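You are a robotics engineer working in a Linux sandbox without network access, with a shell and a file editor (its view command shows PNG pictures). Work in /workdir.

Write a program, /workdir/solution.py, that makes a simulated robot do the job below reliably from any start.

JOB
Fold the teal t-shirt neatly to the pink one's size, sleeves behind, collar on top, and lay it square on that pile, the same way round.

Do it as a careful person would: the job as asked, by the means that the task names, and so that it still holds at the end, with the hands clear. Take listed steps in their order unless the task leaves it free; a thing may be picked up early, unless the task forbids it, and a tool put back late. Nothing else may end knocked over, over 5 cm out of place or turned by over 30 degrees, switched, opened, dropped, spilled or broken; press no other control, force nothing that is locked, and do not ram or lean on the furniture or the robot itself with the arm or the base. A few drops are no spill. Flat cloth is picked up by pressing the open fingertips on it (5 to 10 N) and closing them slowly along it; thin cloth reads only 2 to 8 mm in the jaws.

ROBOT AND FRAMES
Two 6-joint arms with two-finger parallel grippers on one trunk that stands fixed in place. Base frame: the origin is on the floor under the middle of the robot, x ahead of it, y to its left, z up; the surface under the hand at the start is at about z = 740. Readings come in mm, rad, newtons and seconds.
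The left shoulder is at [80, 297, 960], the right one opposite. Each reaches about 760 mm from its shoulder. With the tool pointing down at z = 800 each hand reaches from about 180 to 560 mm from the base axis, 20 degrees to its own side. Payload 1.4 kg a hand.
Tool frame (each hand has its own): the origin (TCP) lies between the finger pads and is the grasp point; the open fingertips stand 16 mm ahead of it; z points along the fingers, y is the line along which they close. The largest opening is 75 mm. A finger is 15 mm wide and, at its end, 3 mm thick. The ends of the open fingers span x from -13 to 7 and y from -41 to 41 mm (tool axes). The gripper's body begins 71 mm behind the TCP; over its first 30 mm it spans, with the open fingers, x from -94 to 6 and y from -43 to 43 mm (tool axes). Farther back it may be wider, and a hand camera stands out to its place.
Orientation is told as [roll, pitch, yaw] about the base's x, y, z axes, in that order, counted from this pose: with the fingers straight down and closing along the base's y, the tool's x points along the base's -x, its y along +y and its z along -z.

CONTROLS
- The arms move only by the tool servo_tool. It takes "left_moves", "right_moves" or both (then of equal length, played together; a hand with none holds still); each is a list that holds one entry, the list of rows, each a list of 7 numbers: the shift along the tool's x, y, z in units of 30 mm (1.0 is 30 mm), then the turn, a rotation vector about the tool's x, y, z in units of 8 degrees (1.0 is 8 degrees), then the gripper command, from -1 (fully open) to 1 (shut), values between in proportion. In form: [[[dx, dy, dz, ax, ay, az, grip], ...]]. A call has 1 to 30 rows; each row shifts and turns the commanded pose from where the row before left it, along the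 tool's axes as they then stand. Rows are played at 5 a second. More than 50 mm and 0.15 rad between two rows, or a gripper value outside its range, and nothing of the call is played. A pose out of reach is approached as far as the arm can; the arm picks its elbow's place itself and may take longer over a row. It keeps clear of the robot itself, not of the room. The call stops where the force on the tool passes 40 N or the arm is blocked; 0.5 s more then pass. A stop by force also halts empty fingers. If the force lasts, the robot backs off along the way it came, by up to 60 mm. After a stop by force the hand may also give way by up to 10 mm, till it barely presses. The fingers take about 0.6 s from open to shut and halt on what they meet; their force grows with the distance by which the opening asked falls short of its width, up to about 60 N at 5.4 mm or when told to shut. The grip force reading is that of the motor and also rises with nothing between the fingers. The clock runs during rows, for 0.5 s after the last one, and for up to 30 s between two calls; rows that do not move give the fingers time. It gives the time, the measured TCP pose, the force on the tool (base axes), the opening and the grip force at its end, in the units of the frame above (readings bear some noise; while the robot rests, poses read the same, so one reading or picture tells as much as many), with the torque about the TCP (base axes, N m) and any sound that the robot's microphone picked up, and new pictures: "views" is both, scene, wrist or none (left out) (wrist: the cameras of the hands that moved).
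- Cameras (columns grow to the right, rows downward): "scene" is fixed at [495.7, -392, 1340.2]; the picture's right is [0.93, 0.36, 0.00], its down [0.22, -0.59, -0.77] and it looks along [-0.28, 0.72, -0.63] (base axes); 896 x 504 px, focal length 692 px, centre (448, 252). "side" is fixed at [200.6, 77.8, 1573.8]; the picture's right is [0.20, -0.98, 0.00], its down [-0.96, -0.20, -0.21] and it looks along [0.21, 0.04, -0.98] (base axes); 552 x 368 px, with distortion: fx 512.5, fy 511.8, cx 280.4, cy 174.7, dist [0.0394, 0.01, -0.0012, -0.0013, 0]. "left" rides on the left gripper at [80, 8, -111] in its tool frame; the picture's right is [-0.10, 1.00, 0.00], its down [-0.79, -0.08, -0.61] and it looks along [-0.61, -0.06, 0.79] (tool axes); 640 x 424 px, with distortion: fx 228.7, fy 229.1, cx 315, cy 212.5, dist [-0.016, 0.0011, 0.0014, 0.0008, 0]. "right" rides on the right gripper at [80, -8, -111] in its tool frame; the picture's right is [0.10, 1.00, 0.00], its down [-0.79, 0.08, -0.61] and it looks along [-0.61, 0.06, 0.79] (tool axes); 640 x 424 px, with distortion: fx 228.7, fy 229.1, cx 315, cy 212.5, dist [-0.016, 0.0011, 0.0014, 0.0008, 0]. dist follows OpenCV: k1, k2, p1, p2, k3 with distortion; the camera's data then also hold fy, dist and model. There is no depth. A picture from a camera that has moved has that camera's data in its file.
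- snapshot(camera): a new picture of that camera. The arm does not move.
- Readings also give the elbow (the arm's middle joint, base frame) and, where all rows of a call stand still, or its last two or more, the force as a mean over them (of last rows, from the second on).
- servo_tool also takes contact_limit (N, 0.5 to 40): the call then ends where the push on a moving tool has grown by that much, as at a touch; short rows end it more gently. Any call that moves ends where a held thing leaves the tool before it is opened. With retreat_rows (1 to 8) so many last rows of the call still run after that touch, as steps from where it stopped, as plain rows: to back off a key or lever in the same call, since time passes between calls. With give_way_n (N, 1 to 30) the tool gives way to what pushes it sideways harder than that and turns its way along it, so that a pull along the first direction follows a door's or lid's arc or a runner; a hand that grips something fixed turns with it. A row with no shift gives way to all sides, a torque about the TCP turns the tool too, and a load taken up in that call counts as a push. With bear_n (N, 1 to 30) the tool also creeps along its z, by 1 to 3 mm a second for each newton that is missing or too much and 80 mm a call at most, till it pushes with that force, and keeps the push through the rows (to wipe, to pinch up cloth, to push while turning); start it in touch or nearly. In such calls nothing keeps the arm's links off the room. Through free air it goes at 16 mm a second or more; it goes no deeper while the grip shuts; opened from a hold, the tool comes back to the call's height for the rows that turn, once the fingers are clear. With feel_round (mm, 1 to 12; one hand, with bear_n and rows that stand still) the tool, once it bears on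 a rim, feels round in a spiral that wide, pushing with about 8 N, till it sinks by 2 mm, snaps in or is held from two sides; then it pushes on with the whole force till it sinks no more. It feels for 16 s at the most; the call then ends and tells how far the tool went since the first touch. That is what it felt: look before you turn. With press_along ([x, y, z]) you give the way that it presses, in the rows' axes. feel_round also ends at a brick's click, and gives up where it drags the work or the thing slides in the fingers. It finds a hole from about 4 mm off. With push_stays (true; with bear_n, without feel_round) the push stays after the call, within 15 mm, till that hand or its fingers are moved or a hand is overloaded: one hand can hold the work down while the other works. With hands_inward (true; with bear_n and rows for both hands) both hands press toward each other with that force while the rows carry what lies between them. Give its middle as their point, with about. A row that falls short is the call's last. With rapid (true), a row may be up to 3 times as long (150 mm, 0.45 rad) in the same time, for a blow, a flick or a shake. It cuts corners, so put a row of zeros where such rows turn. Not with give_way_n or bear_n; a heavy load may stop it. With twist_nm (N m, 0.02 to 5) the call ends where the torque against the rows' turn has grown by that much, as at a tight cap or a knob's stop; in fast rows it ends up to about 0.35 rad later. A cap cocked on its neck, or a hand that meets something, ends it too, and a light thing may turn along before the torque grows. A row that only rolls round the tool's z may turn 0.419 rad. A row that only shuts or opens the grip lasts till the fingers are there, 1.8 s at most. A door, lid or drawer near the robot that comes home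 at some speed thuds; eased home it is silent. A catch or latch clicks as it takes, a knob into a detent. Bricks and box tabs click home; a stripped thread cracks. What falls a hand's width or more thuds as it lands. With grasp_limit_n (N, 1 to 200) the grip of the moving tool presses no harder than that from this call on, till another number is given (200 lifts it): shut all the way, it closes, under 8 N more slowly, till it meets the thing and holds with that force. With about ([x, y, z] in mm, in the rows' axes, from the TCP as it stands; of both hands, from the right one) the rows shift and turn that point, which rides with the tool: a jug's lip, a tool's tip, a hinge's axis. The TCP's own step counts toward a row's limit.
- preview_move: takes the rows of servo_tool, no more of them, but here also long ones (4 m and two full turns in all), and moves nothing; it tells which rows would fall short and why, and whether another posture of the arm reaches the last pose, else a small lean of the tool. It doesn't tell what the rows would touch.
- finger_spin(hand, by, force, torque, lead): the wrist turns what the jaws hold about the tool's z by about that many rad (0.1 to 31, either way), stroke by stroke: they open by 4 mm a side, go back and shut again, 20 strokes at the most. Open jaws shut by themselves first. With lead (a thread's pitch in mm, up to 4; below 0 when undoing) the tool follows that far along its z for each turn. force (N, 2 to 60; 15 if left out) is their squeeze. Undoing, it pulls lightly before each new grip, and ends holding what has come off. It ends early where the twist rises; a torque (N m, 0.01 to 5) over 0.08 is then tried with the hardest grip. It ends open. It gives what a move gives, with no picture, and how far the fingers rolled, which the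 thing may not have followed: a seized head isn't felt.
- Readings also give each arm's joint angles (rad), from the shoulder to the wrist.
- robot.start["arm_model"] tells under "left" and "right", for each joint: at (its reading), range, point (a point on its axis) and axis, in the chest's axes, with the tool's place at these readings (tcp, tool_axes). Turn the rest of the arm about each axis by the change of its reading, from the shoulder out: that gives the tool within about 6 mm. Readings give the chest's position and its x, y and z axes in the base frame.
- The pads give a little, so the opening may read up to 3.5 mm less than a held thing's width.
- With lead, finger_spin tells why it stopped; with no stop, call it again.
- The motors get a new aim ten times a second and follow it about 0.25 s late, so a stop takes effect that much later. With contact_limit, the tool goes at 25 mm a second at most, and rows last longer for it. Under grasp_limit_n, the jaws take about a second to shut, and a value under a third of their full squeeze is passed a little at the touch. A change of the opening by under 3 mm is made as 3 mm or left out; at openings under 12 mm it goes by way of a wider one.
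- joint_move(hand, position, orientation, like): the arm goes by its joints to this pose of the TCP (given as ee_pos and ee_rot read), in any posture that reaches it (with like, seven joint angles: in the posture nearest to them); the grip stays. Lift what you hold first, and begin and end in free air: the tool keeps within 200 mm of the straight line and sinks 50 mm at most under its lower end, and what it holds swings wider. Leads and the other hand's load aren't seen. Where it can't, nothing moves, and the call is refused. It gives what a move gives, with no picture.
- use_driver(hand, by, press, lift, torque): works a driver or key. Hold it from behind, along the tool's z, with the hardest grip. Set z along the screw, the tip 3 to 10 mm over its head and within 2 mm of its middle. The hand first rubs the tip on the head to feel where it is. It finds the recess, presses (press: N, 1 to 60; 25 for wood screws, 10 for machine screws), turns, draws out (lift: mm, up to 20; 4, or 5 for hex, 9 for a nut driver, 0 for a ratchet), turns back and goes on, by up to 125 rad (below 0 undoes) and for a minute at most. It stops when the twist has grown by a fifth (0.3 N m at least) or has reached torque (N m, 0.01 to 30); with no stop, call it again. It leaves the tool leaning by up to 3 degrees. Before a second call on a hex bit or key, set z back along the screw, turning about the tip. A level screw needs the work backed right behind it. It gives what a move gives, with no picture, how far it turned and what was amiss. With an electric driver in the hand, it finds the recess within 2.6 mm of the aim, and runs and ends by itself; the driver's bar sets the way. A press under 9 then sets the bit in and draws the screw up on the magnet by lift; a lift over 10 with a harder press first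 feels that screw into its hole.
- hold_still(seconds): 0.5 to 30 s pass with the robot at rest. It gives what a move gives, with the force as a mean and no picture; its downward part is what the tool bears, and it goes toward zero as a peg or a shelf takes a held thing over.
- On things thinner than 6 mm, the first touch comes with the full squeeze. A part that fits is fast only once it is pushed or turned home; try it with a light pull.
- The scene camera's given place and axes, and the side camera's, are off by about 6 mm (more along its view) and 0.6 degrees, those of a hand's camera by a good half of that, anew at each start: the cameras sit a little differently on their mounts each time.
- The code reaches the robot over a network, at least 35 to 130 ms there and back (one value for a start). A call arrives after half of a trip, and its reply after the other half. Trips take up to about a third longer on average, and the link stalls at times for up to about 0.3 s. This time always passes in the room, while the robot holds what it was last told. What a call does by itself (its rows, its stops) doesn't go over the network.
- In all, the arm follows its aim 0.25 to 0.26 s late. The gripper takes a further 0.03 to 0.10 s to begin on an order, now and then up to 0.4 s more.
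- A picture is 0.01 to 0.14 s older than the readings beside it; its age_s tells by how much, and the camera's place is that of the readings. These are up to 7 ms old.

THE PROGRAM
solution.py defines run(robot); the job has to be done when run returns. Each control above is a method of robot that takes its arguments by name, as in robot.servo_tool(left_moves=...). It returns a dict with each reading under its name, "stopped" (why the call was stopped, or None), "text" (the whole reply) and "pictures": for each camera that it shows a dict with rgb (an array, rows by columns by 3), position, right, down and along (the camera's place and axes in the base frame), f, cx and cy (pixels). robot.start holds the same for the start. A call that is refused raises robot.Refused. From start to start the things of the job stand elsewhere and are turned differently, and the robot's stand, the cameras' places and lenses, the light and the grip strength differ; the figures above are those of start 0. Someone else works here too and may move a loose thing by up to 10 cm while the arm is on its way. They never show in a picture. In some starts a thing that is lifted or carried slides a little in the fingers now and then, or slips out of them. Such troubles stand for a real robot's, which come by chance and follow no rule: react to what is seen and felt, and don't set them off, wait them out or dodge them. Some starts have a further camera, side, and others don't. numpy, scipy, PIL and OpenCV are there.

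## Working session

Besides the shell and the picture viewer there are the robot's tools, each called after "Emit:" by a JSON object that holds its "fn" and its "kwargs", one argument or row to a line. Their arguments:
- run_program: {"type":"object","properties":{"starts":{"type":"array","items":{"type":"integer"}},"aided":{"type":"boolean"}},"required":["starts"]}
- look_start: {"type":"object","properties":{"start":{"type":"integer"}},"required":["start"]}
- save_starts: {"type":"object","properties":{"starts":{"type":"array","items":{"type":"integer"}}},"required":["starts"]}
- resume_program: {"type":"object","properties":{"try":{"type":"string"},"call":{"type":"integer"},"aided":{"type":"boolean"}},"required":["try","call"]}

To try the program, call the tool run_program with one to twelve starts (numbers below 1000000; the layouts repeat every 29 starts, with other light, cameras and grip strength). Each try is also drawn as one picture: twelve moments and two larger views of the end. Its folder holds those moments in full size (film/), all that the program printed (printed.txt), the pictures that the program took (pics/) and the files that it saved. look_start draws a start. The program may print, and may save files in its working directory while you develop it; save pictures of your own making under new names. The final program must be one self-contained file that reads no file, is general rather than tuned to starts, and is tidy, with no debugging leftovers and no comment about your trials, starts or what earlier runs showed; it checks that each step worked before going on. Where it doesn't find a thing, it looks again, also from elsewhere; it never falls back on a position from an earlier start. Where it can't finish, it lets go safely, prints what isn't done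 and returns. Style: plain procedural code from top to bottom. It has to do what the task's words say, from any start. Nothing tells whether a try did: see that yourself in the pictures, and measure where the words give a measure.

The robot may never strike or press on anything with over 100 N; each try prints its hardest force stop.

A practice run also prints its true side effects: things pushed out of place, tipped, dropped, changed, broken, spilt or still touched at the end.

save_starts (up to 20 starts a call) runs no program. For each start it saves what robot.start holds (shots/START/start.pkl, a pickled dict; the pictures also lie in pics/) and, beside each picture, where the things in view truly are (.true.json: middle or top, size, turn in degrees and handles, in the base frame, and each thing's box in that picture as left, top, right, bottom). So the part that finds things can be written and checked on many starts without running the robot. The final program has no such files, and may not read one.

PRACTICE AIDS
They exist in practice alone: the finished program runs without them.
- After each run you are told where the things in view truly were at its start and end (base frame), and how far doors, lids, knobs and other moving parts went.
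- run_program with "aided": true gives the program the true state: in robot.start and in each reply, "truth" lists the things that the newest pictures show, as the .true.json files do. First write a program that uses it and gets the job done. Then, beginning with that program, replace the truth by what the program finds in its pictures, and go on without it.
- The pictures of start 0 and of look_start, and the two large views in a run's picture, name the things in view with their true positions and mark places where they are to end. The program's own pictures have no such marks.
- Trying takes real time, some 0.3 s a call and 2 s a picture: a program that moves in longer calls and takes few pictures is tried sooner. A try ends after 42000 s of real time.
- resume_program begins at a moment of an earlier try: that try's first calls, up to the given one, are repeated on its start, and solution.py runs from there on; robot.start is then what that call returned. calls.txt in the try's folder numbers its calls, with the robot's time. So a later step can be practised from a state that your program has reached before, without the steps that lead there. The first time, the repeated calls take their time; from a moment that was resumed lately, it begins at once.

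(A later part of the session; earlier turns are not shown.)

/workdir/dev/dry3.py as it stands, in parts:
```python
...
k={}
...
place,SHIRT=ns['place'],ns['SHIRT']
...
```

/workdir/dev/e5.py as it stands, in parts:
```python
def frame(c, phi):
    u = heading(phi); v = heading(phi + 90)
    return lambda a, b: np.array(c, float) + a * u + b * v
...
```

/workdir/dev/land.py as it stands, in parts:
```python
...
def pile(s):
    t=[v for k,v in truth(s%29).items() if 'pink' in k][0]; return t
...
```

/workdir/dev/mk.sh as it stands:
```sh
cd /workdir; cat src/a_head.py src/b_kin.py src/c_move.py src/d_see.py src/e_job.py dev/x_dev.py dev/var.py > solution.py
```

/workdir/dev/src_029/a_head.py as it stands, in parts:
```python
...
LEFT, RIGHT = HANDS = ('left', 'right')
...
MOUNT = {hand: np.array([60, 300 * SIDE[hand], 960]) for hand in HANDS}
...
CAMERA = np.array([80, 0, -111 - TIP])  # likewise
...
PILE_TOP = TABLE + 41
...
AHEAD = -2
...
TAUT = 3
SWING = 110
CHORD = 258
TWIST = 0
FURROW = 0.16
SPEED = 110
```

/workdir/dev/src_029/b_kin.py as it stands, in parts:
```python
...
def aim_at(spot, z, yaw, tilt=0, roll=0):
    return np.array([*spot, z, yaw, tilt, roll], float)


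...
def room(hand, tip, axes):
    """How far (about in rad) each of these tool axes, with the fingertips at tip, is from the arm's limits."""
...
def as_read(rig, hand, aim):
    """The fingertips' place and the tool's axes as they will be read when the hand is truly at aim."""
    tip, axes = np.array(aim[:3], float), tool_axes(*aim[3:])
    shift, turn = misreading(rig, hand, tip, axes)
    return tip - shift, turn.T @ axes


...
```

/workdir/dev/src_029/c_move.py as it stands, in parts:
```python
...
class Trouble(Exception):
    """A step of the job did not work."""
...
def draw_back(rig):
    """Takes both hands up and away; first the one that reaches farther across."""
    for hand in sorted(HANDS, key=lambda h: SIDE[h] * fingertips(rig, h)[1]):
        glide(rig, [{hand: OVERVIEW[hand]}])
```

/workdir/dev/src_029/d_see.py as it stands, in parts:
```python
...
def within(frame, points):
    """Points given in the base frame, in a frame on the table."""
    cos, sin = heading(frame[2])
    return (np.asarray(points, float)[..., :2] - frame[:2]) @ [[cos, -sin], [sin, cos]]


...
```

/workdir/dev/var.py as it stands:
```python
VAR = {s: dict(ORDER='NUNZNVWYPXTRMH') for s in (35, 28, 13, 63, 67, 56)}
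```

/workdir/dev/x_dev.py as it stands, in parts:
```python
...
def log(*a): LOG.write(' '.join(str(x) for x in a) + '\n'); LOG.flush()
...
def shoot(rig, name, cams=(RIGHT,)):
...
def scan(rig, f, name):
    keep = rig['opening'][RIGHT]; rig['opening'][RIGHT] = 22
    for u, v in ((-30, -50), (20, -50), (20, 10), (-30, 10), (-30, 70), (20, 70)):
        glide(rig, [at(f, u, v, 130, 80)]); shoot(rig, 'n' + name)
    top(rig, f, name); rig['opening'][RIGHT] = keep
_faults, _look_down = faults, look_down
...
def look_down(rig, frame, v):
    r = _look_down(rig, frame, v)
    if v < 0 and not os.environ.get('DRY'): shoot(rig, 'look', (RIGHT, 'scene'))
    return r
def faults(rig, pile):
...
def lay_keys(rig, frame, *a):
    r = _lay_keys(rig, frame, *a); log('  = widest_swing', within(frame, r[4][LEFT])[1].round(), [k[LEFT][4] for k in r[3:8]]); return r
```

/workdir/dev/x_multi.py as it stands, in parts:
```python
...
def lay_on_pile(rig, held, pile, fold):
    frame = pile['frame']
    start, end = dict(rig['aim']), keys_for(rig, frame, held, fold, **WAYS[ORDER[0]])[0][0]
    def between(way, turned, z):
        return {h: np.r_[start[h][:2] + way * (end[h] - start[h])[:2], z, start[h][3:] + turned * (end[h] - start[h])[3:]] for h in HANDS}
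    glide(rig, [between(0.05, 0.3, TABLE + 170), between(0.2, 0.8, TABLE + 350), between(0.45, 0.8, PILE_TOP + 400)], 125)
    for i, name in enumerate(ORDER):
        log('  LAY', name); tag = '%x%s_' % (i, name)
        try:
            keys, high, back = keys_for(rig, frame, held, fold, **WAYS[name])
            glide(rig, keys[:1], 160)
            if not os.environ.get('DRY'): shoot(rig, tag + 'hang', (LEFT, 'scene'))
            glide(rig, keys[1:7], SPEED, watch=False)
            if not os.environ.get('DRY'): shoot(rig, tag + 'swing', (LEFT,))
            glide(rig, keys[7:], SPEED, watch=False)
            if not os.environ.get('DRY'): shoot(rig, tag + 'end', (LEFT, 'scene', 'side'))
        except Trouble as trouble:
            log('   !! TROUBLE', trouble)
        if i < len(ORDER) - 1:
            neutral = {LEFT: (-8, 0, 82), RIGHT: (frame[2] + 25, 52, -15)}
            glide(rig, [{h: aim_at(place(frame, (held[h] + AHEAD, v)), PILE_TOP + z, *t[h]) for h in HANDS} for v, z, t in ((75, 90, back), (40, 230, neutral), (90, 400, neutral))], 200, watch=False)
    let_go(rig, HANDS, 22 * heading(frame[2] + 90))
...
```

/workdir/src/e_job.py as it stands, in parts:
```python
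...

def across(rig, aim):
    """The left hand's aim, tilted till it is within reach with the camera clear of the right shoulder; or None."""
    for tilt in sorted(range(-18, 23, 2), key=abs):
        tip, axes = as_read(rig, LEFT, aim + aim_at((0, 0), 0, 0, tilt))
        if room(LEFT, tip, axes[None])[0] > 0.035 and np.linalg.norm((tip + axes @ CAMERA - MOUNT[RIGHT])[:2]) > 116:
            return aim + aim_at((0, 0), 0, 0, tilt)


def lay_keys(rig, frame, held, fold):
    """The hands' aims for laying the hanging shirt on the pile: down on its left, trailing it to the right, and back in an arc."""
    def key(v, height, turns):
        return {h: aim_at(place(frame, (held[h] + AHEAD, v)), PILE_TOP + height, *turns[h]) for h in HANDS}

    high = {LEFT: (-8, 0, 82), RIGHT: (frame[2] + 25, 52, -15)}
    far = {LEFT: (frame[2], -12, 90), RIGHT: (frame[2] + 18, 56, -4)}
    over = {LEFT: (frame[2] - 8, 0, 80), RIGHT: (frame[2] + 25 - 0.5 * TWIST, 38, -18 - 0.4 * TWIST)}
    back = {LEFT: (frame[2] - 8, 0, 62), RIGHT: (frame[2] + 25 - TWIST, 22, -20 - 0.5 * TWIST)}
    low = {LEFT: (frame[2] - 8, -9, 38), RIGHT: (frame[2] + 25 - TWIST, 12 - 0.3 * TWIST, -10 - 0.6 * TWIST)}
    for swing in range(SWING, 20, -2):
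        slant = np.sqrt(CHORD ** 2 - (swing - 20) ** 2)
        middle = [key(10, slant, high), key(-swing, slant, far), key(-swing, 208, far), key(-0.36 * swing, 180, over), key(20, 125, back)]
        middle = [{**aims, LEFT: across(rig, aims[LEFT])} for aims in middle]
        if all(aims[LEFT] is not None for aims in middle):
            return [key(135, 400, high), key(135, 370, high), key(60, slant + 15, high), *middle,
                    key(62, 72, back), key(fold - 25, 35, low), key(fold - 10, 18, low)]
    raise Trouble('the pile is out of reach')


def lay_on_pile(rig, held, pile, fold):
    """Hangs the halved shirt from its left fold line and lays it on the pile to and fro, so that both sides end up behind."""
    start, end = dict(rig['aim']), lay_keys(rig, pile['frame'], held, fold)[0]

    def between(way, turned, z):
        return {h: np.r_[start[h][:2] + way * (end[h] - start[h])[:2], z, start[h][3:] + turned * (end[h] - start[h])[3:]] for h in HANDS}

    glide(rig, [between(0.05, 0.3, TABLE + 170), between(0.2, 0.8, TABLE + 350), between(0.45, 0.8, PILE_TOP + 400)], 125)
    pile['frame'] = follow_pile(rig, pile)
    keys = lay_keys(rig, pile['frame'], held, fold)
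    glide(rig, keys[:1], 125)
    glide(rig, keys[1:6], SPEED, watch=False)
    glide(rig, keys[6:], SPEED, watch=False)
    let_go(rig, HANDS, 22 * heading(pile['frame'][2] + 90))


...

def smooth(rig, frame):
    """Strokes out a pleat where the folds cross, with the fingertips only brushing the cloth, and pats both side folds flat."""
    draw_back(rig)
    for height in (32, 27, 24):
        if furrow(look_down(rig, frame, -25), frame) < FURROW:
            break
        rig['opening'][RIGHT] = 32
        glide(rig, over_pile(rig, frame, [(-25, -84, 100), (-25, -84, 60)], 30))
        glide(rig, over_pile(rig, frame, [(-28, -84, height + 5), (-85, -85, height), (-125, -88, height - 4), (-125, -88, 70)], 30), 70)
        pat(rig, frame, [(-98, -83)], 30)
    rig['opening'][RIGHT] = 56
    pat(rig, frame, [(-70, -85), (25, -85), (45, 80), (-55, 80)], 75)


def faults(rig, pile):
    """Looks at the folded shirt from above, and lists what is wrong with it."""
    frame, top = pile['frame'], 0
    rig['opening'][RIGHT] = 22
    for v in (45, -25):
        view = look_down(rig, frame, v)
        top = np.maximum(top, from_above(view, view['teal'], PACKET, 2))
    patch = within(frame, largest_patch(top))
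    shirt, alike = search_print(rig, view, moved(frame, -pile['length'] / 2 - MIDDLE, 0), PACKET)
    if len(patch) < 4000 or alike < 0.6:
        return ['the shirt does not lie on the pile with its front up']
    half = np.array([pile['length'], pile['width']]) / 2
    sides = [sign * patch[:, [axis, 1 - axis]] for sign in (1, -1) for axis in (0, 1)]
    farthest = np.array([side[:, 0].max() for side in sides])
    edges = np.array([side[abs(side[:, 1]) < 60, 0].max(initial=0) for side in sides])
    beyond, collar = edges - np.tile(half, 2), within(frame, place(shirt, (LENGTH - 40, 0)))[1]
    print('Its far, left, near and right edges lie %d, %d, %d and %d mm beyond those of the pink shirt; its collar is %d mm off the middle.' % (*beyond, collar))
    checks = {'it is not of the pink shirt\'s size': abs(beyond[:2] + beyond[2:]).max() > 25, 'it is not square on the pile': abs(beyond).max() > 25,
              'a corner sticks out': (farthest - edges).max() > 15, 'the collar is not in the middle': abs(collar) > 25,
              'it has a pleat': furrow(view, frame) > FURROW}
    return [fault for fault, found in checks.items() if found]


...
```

View /tmp/b.png

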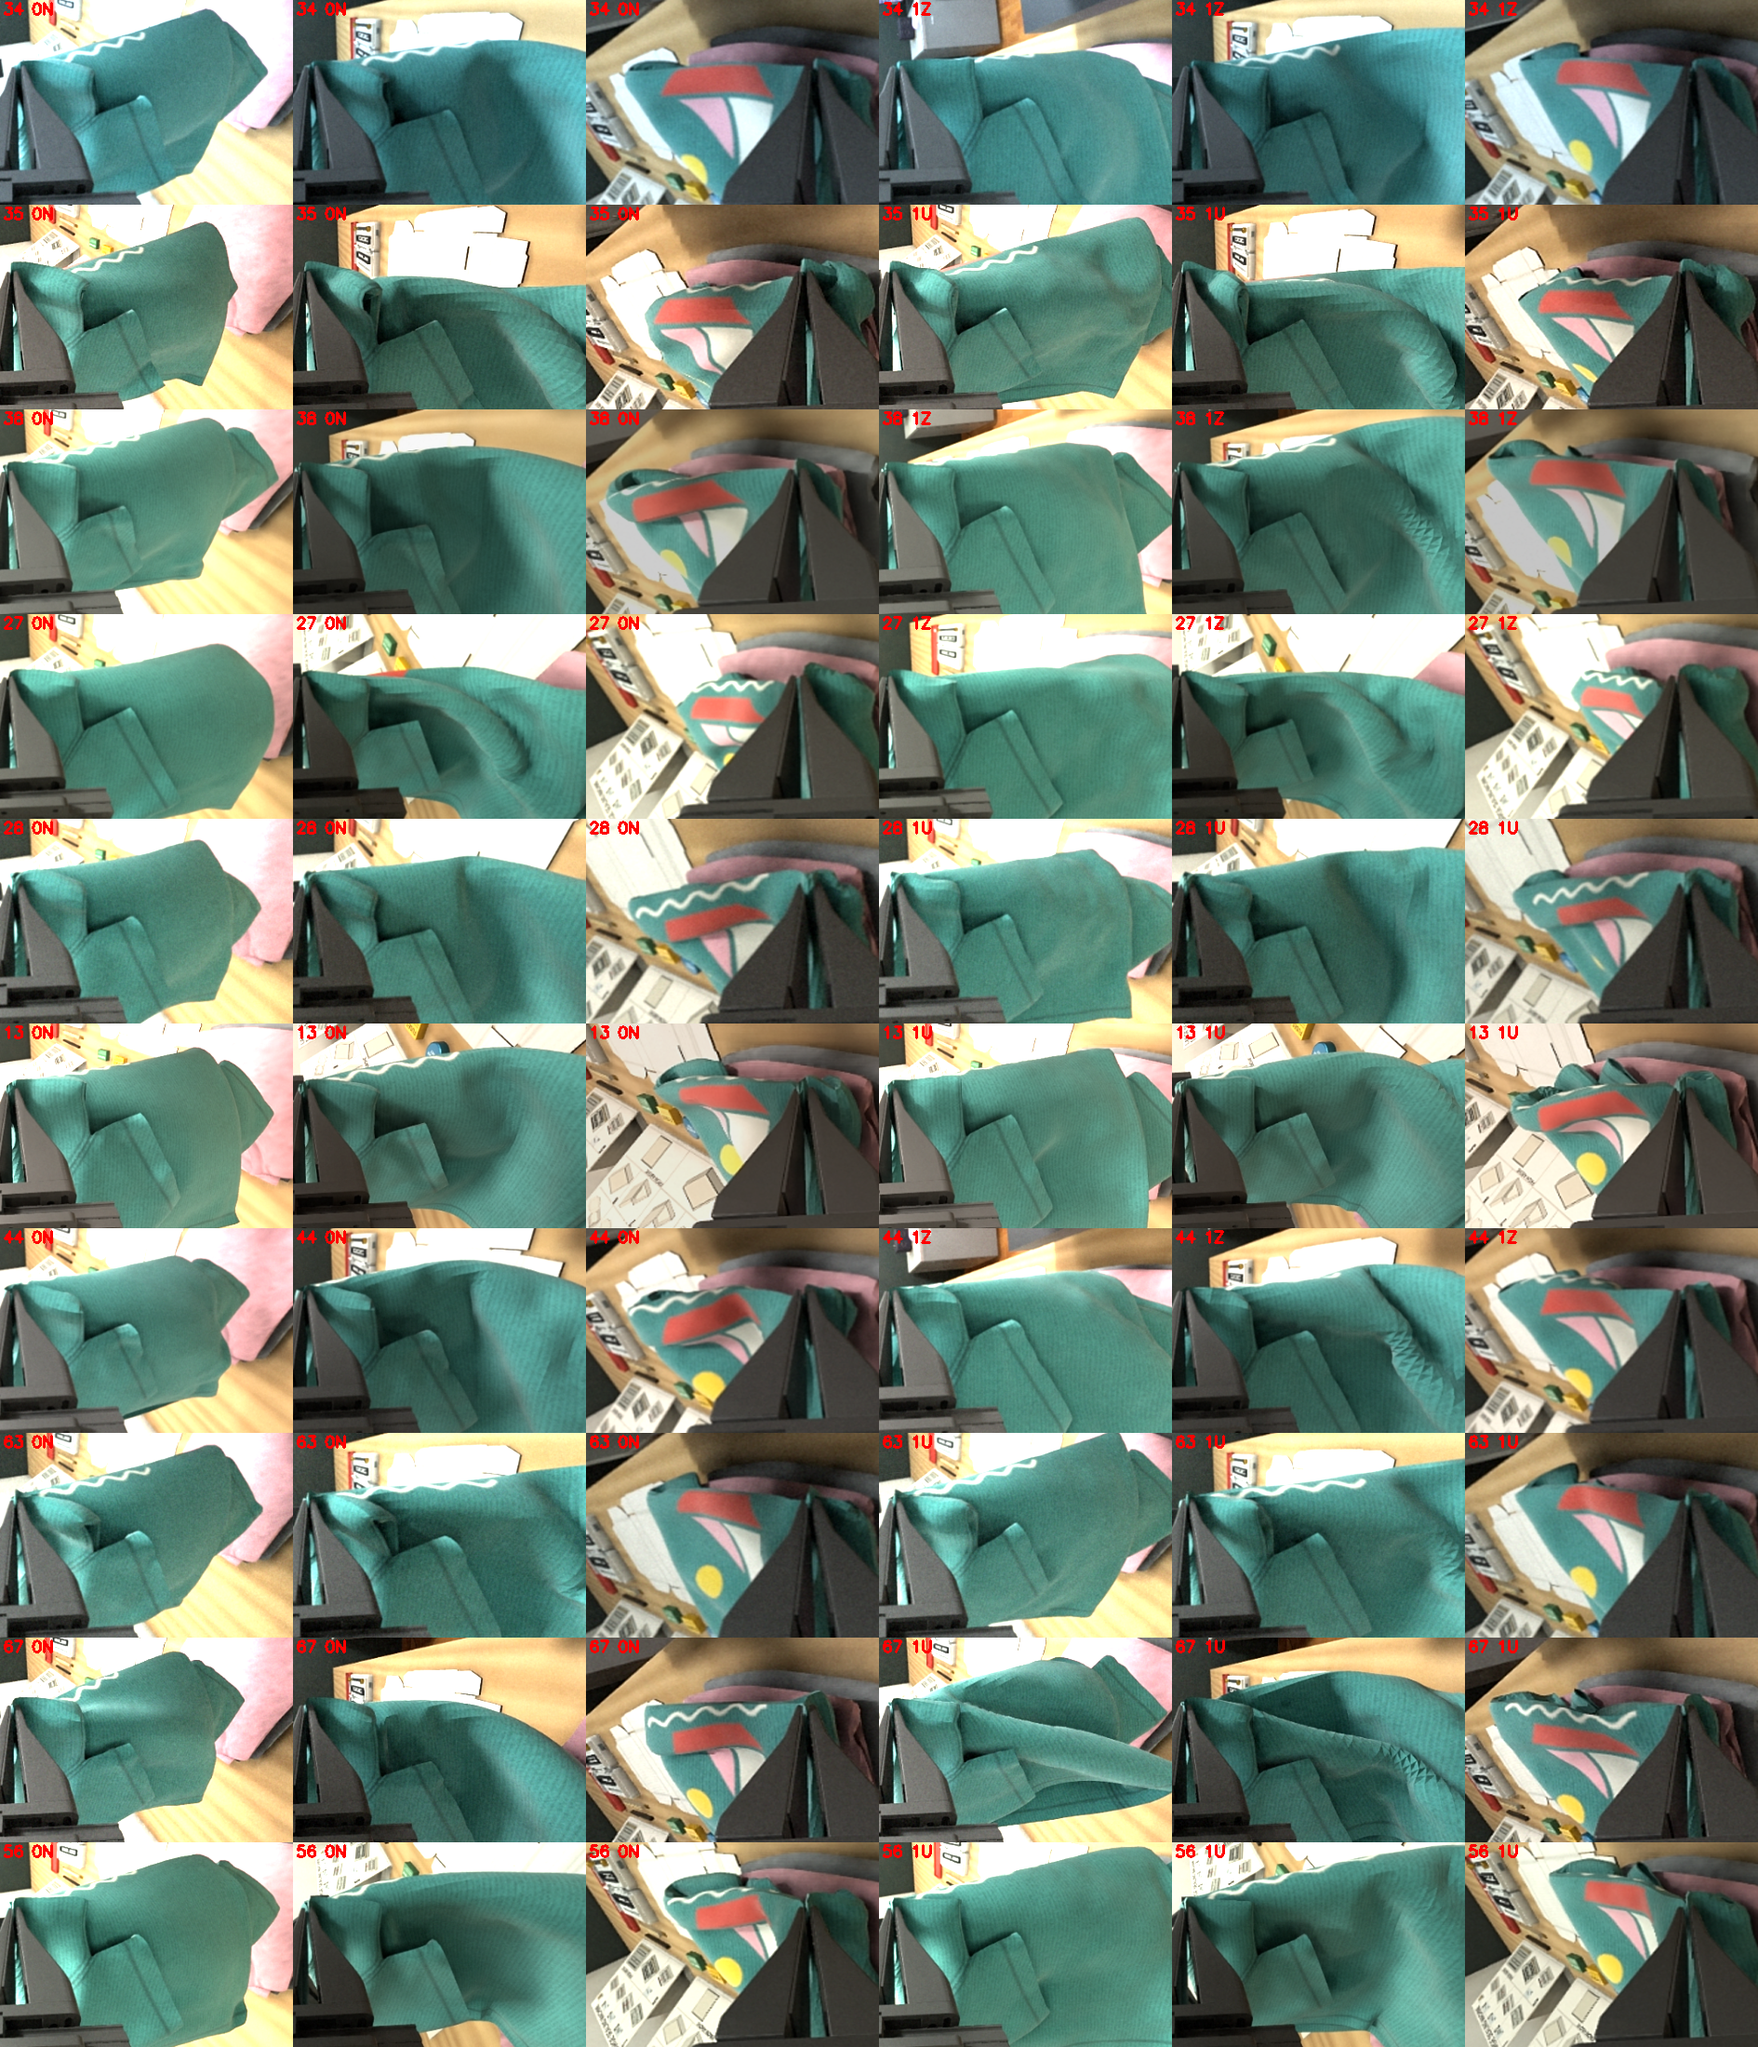

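View /tmp/a.png

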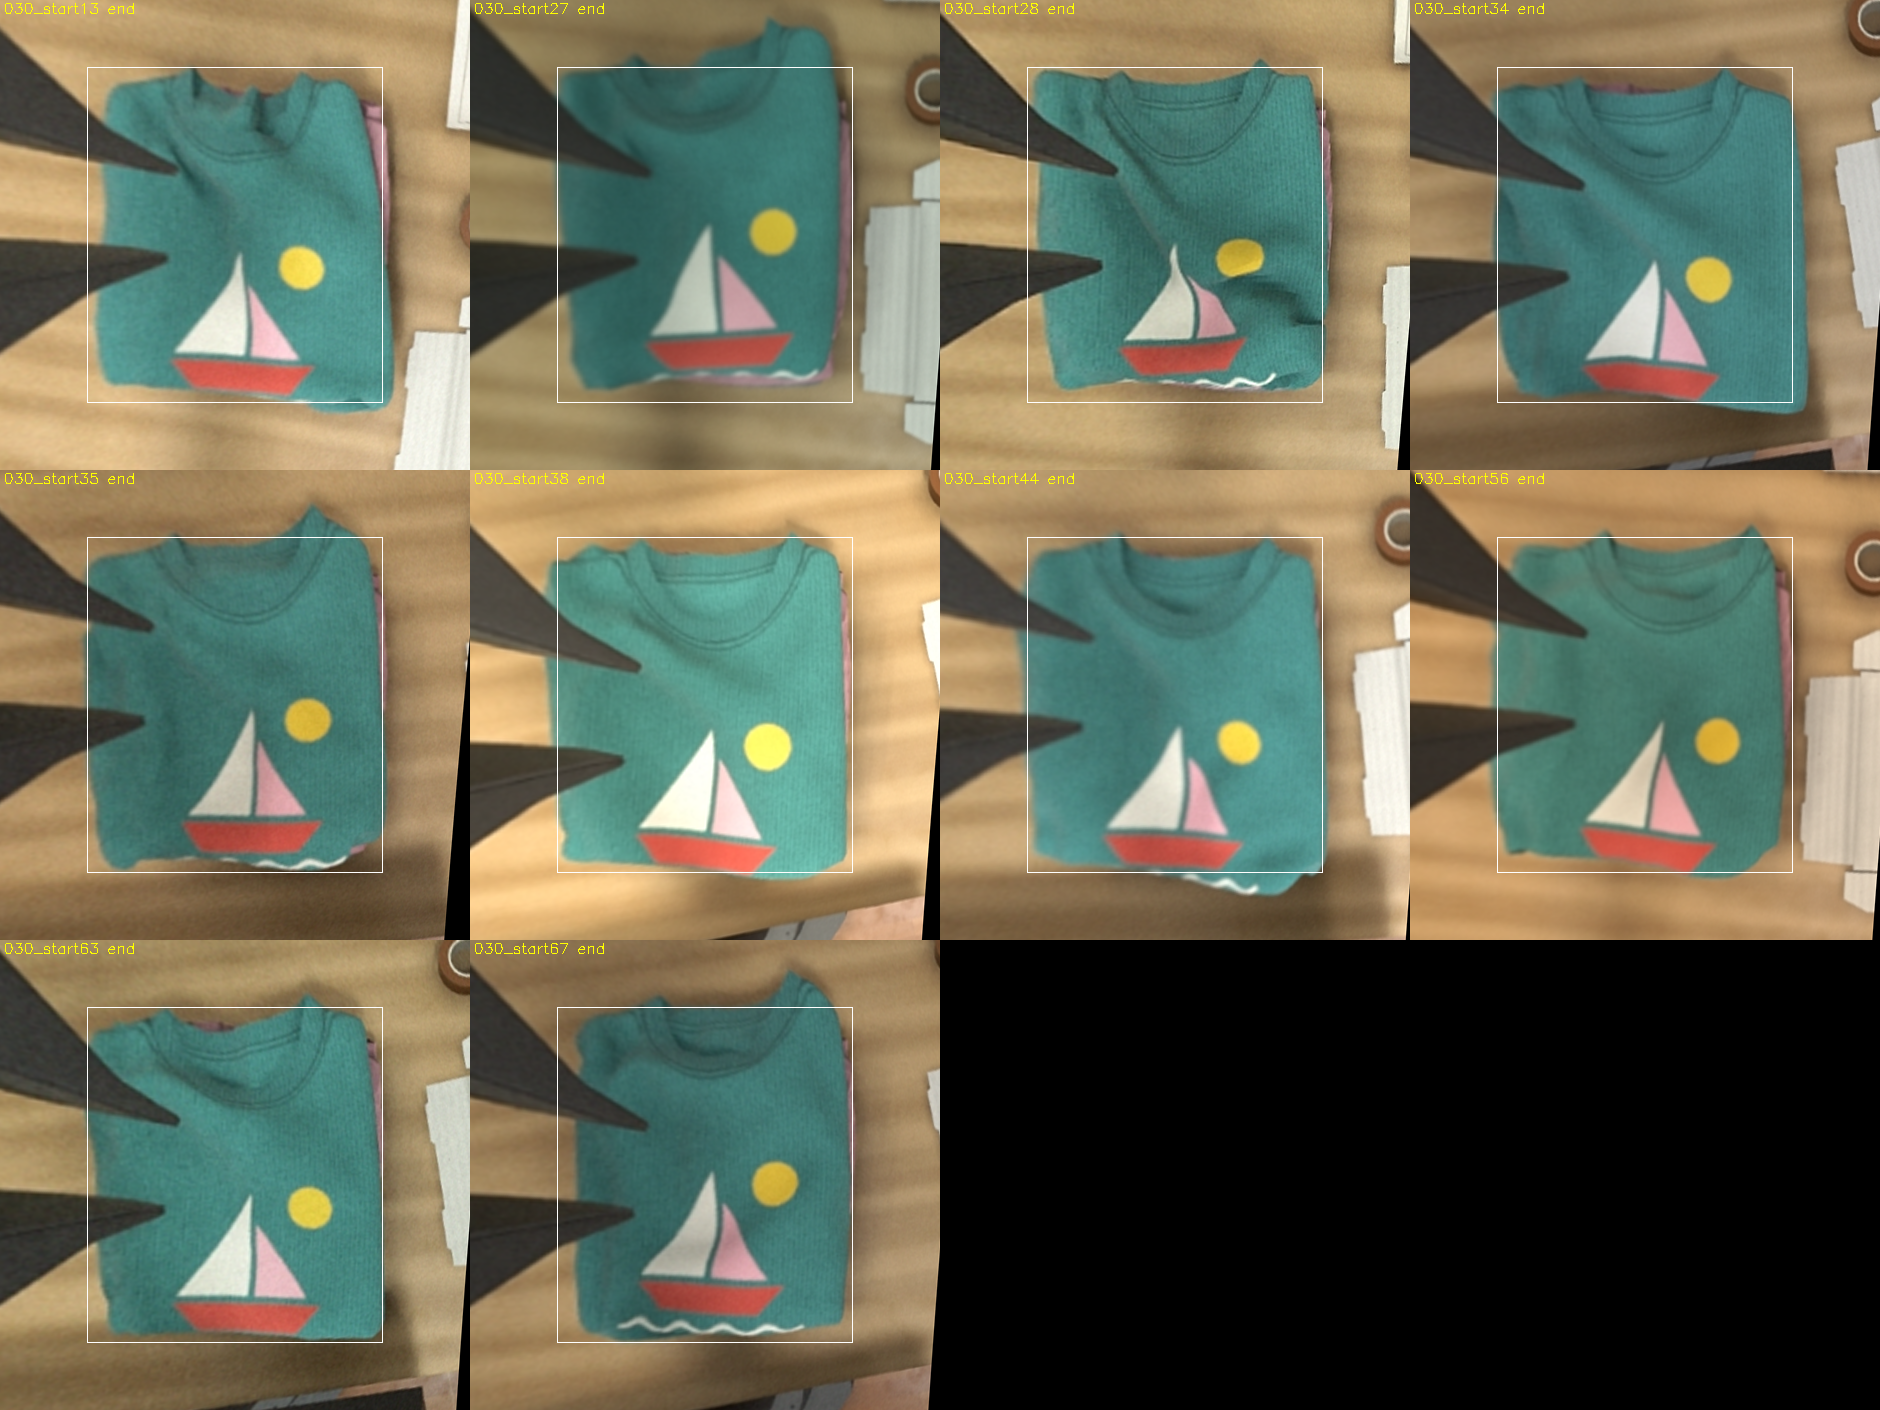

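```bash
cd /workdir; python3 - <<'E'
p='src/e_job.py'; t=open(p).read()
a=t.index('def across('); b=t.index('def lay_on_pile(')
t=t[:a]+'''def across(rig, aim):
    """The left hand's aim, tilted till it is within reach with the camera clear of the right shoulder; or None."""
    for tilt in sorted(range(-30, 11, 2), key=lambda tilt: abs(tilt - aim[4])):
        tilted = aim_at(aim[:2], aim[2], aim[3], tilt, aim[5])
        tip, axes = as_read(rig, LEFT, tilted)
        if room(LEFT, tip, axes[None])[0] > 0.035 and np.linalg.norm((tip + axes @ CAMERA - MOUNT[RIGHT])[:2]) > 118:
            return tilted


def lay_keys(rig, frame, held, fold):
    """The hands' aims for laying the hanging shirt on the pile: down on its left, trailing it to the right, and back in an arc."""
    def key(v, height, turns, u=0):
        return {h: aim_at(place(frame, (held[h] + AHEAD + u, v)), PILE_TOP + height, frame[2] + turns[h][0], *turns[h][1:]) for h in HANDS}

    high = {LEFT: (0, AZ, 82), RIGHT: (25, 52, -15)}
    far = {LEFT: (0, AZ, 90), RIGHT: (18, 56, -4)}
    over = {LEFT: (-8, 0, 80), RIGHT: (25, 38, -18)}
    back = {LEFT: (-8, 0, 62), RIGHT: (25, 22, -20)}
    low = {LEFT: (-8, -9, 38), RIGHT: (25, 12, -10)}
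    for swing in range(SWING, 20, -2):
        slant = np.sqrt(CHORD ** 2 - (swing - 20) ** 2)
        keys = [key(135, 400, high, DU), key(135, 370, high, DU), key(97, 313, high, DU), key(60, slant + 15, high, 0.3 * DU), key(10, slant, high),
                key(-swing, slant, far), key(-swing, 208, far), key(-0.36 * swing, 180, over), key(20, 125, back)]
        keys = [{**aims, LEFT: across(rig, aims[LEFT])} for aims in keys]
        if all(aims[LEFT] is not None for aims in keys):
            return keys + [key(62, 72, back), key(fold - 28, 35, low), key(fold - 14, 18, low)]
    raise Trouble('the pile is out of reach')


'''+t[b:]
t=t.replace("keys[1:6], SPEED","keys[1:7], SPEED").replace("keys[6:], SPEED","keys[7:], SPEED")
a=t.index('def smooth('); b=t.index('def faults(')
t=t[:a]+'''def smooth(rig, frame):
    """Pats both side folds flat."""
    draw_back(rig)
    rig['opening'][RIGHT] = 56
    pat(rig, frame, [(-70, -85), (25, -85), (45, 80), (-55, 80)], 75)


'''+t[b:]
open(p,'w').write(t)
p='src/a_head.py'; t=open(p).read()
t=t.replace('SWING = 110','SWING = 96').replace('TWIST = 0','AZ = -30\nDU = 0')
open(p,'w').write(t)
p='dev/x_dev.py'; t=open(p).read()
t=t.replace("within(frame, r[4][LEFT])[1].round(), [k[LEFT][4] for k in r[3:8]])","within(frame, r[5][LEFT])[1].round(), [int(k[LEFT][4]) for k in r[:9]])")
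t=t.replace("    if v < 0 and not os.environ.get('DRY'): shoot(rig, 'look', (RIGHT, 'scene'))\n","")
t+='''
_pat = pat
def pat(rig, frame, *a):
    if not os.environ.get('DRY'): _look_down(rig, frame, -25); shoot(rig, 'look', (RIGHT, 'scene'))
    _pat(rig, frame, *a)
SCAN = 0
def faults(rig, pile):
    r = _faults(rig, pile)
    if not os.environ.get('DRY'): scan(rig, pile['frame'], 'end') if SCAN else shoot(rig, 'end', (RIGHT, 'scene'))
    return r
'''
open(p,'w').write(t)
E
echo "VAR = {s: dict(DU=-25) for s in (35, 28, 13, 67, 44, 43)}" > dev/var.py; bash dev/mk.sh
cat > dev/dryall.sh <<'E'
for s in "$@"; do (mkdir -p /tmp/dry/d$s; cd /tmp/dry/d$s; python3 /workdir/dev/dry3.py $s 2>&1 | grep '<<<\|Not\|Error' | cut -c1-150; echo $s $(grep widest log.txt | tail -1)) > /tmp/dry/o$s.txt & 
while [ $(jobs -r | wc -l) -ge 8 ]; do sleep 1; done; done; wait; for s in "$@"; do cat /tmp/dry/o$s.txt; done
E
nproc; bash dev/dryall.sh 34 35 38 27 28 13 44 67 56 43 12 1 26 21
```

```text
2
34 = widest_swing -96.0 [-28, -30, -30, -30, -30, -8, -10, 0, 0]
35 = widest_swing -96.0 [-26, -26, -30, -30, -30, -14, -14, 0, 0]
38 lay_on_pile                  rows 15 gap 25@14 margin {'l': 0.21, 'r': 0.63} body {'l': 86, 'r': 99} wall 147 lean {'l': 39, 'r': 16} <<<
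38 lay_on_pile/let_go/set_fingers rows 2 gap 25@0 margin {'l': 0.21, 'r': 0.77} body {'l': 98, 'r': 99} wall 129 lean {'l': 39, 'r': 16} <<<
38 lay_on_pile/let_go/shift     rows 5 gap 24@4 margin {'l': 0.2, 'r': 0.53} body {'l': 99, 'r': 99} wall 152 lean {'l': 39, 'r': 16} <<<
38 = widest_swing -96.0 [-18, -20, -24, -26, -24, -8, -10, 0, 0]
27 = widest_swing -96.0 [-24, -26, -28, -28, -18, 10, 8, 0, 0]
28 = widest_swing -96.0 [-26, -28, -30, -30, -24, -4, -4, 0, 0]
13 = widest_swing -88.0 [-30, -30, -30, -28, -18, 10, 8, 0, 0]
44 = widest_swing -96.0 [-30, -30, -30, -30, -30, -16, -18, 0, 0]
67 lay_on_pile                  rows 15 gap 25@14 margin {'l': 0.21, 'r': 0.63} body {'l': 86, 'r': 99} wall 147 lean {'l': 39, 'r': 16} <<<
67 lay_on_pile/let_go/set_fingers rows 2 gap 25@0 margin {'l': 0.21, 'r': 0.77} body {'l': 98, 'r': 99} wall 129 lean {'l': 39, 'r': 16} <<<
67 lay_on_pile/let_go/shift     rows 5 gap 24@4 margin {'l': 0.2, 'r': 0.53} body {'l': 99, 'r': 99} wall 152 lean {'l': 39, 'r': 16} <<<
67 = widest_swing -96.0 [-22, -22, -26, -28, -24, -8, -10, 0, 0]
56 = widest_swing -96.0 [-24, -26, -28, -28, -18, 10, 8, 0, 0]
43 = widest_swing -96.0 [-30, -30, -30, -30, -30, -10, -12, 0, 0]
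12 lay_on_pile                  rows 16 gap 40@15 margin {'l': 0.37, 'r': 0.61} body {'l': -9, 'r': 99} wall 146 lean {'l': 39, 'r': 16} <<<
12 lay_on_pile/let_go/set_fingers rows 2 gap 40@0 margin {'l': 0.94, 'r': 0.94} body {'l': -7, 'r': 99} wall 126 lean {'l': 39, 'r': 16} <<<
12 lay_on_pile/let_go/shift     rows 5 gap 39@4 margin {'l': 0.92, 'r': 0.68} body {'l': -7, 'r': 99} wall 167 lean {'l': 39, 'r': 16} <<<
12 = widest_swing -96.0 [-30, -30, -30, -30, -30, -26, -26, 0, 0]
1 = widest_swing -62.0 [-30, -30, -30, -30, -30, -16, -16, -2, 0]
26 = widest_swing -78.0 [-30, -30, -30, -30, -30, -6, -8, -4, -2]
21 = widest_swing -82.0 [-30, -30, -30, -30, -30, 10, 6, 0, 0]
```

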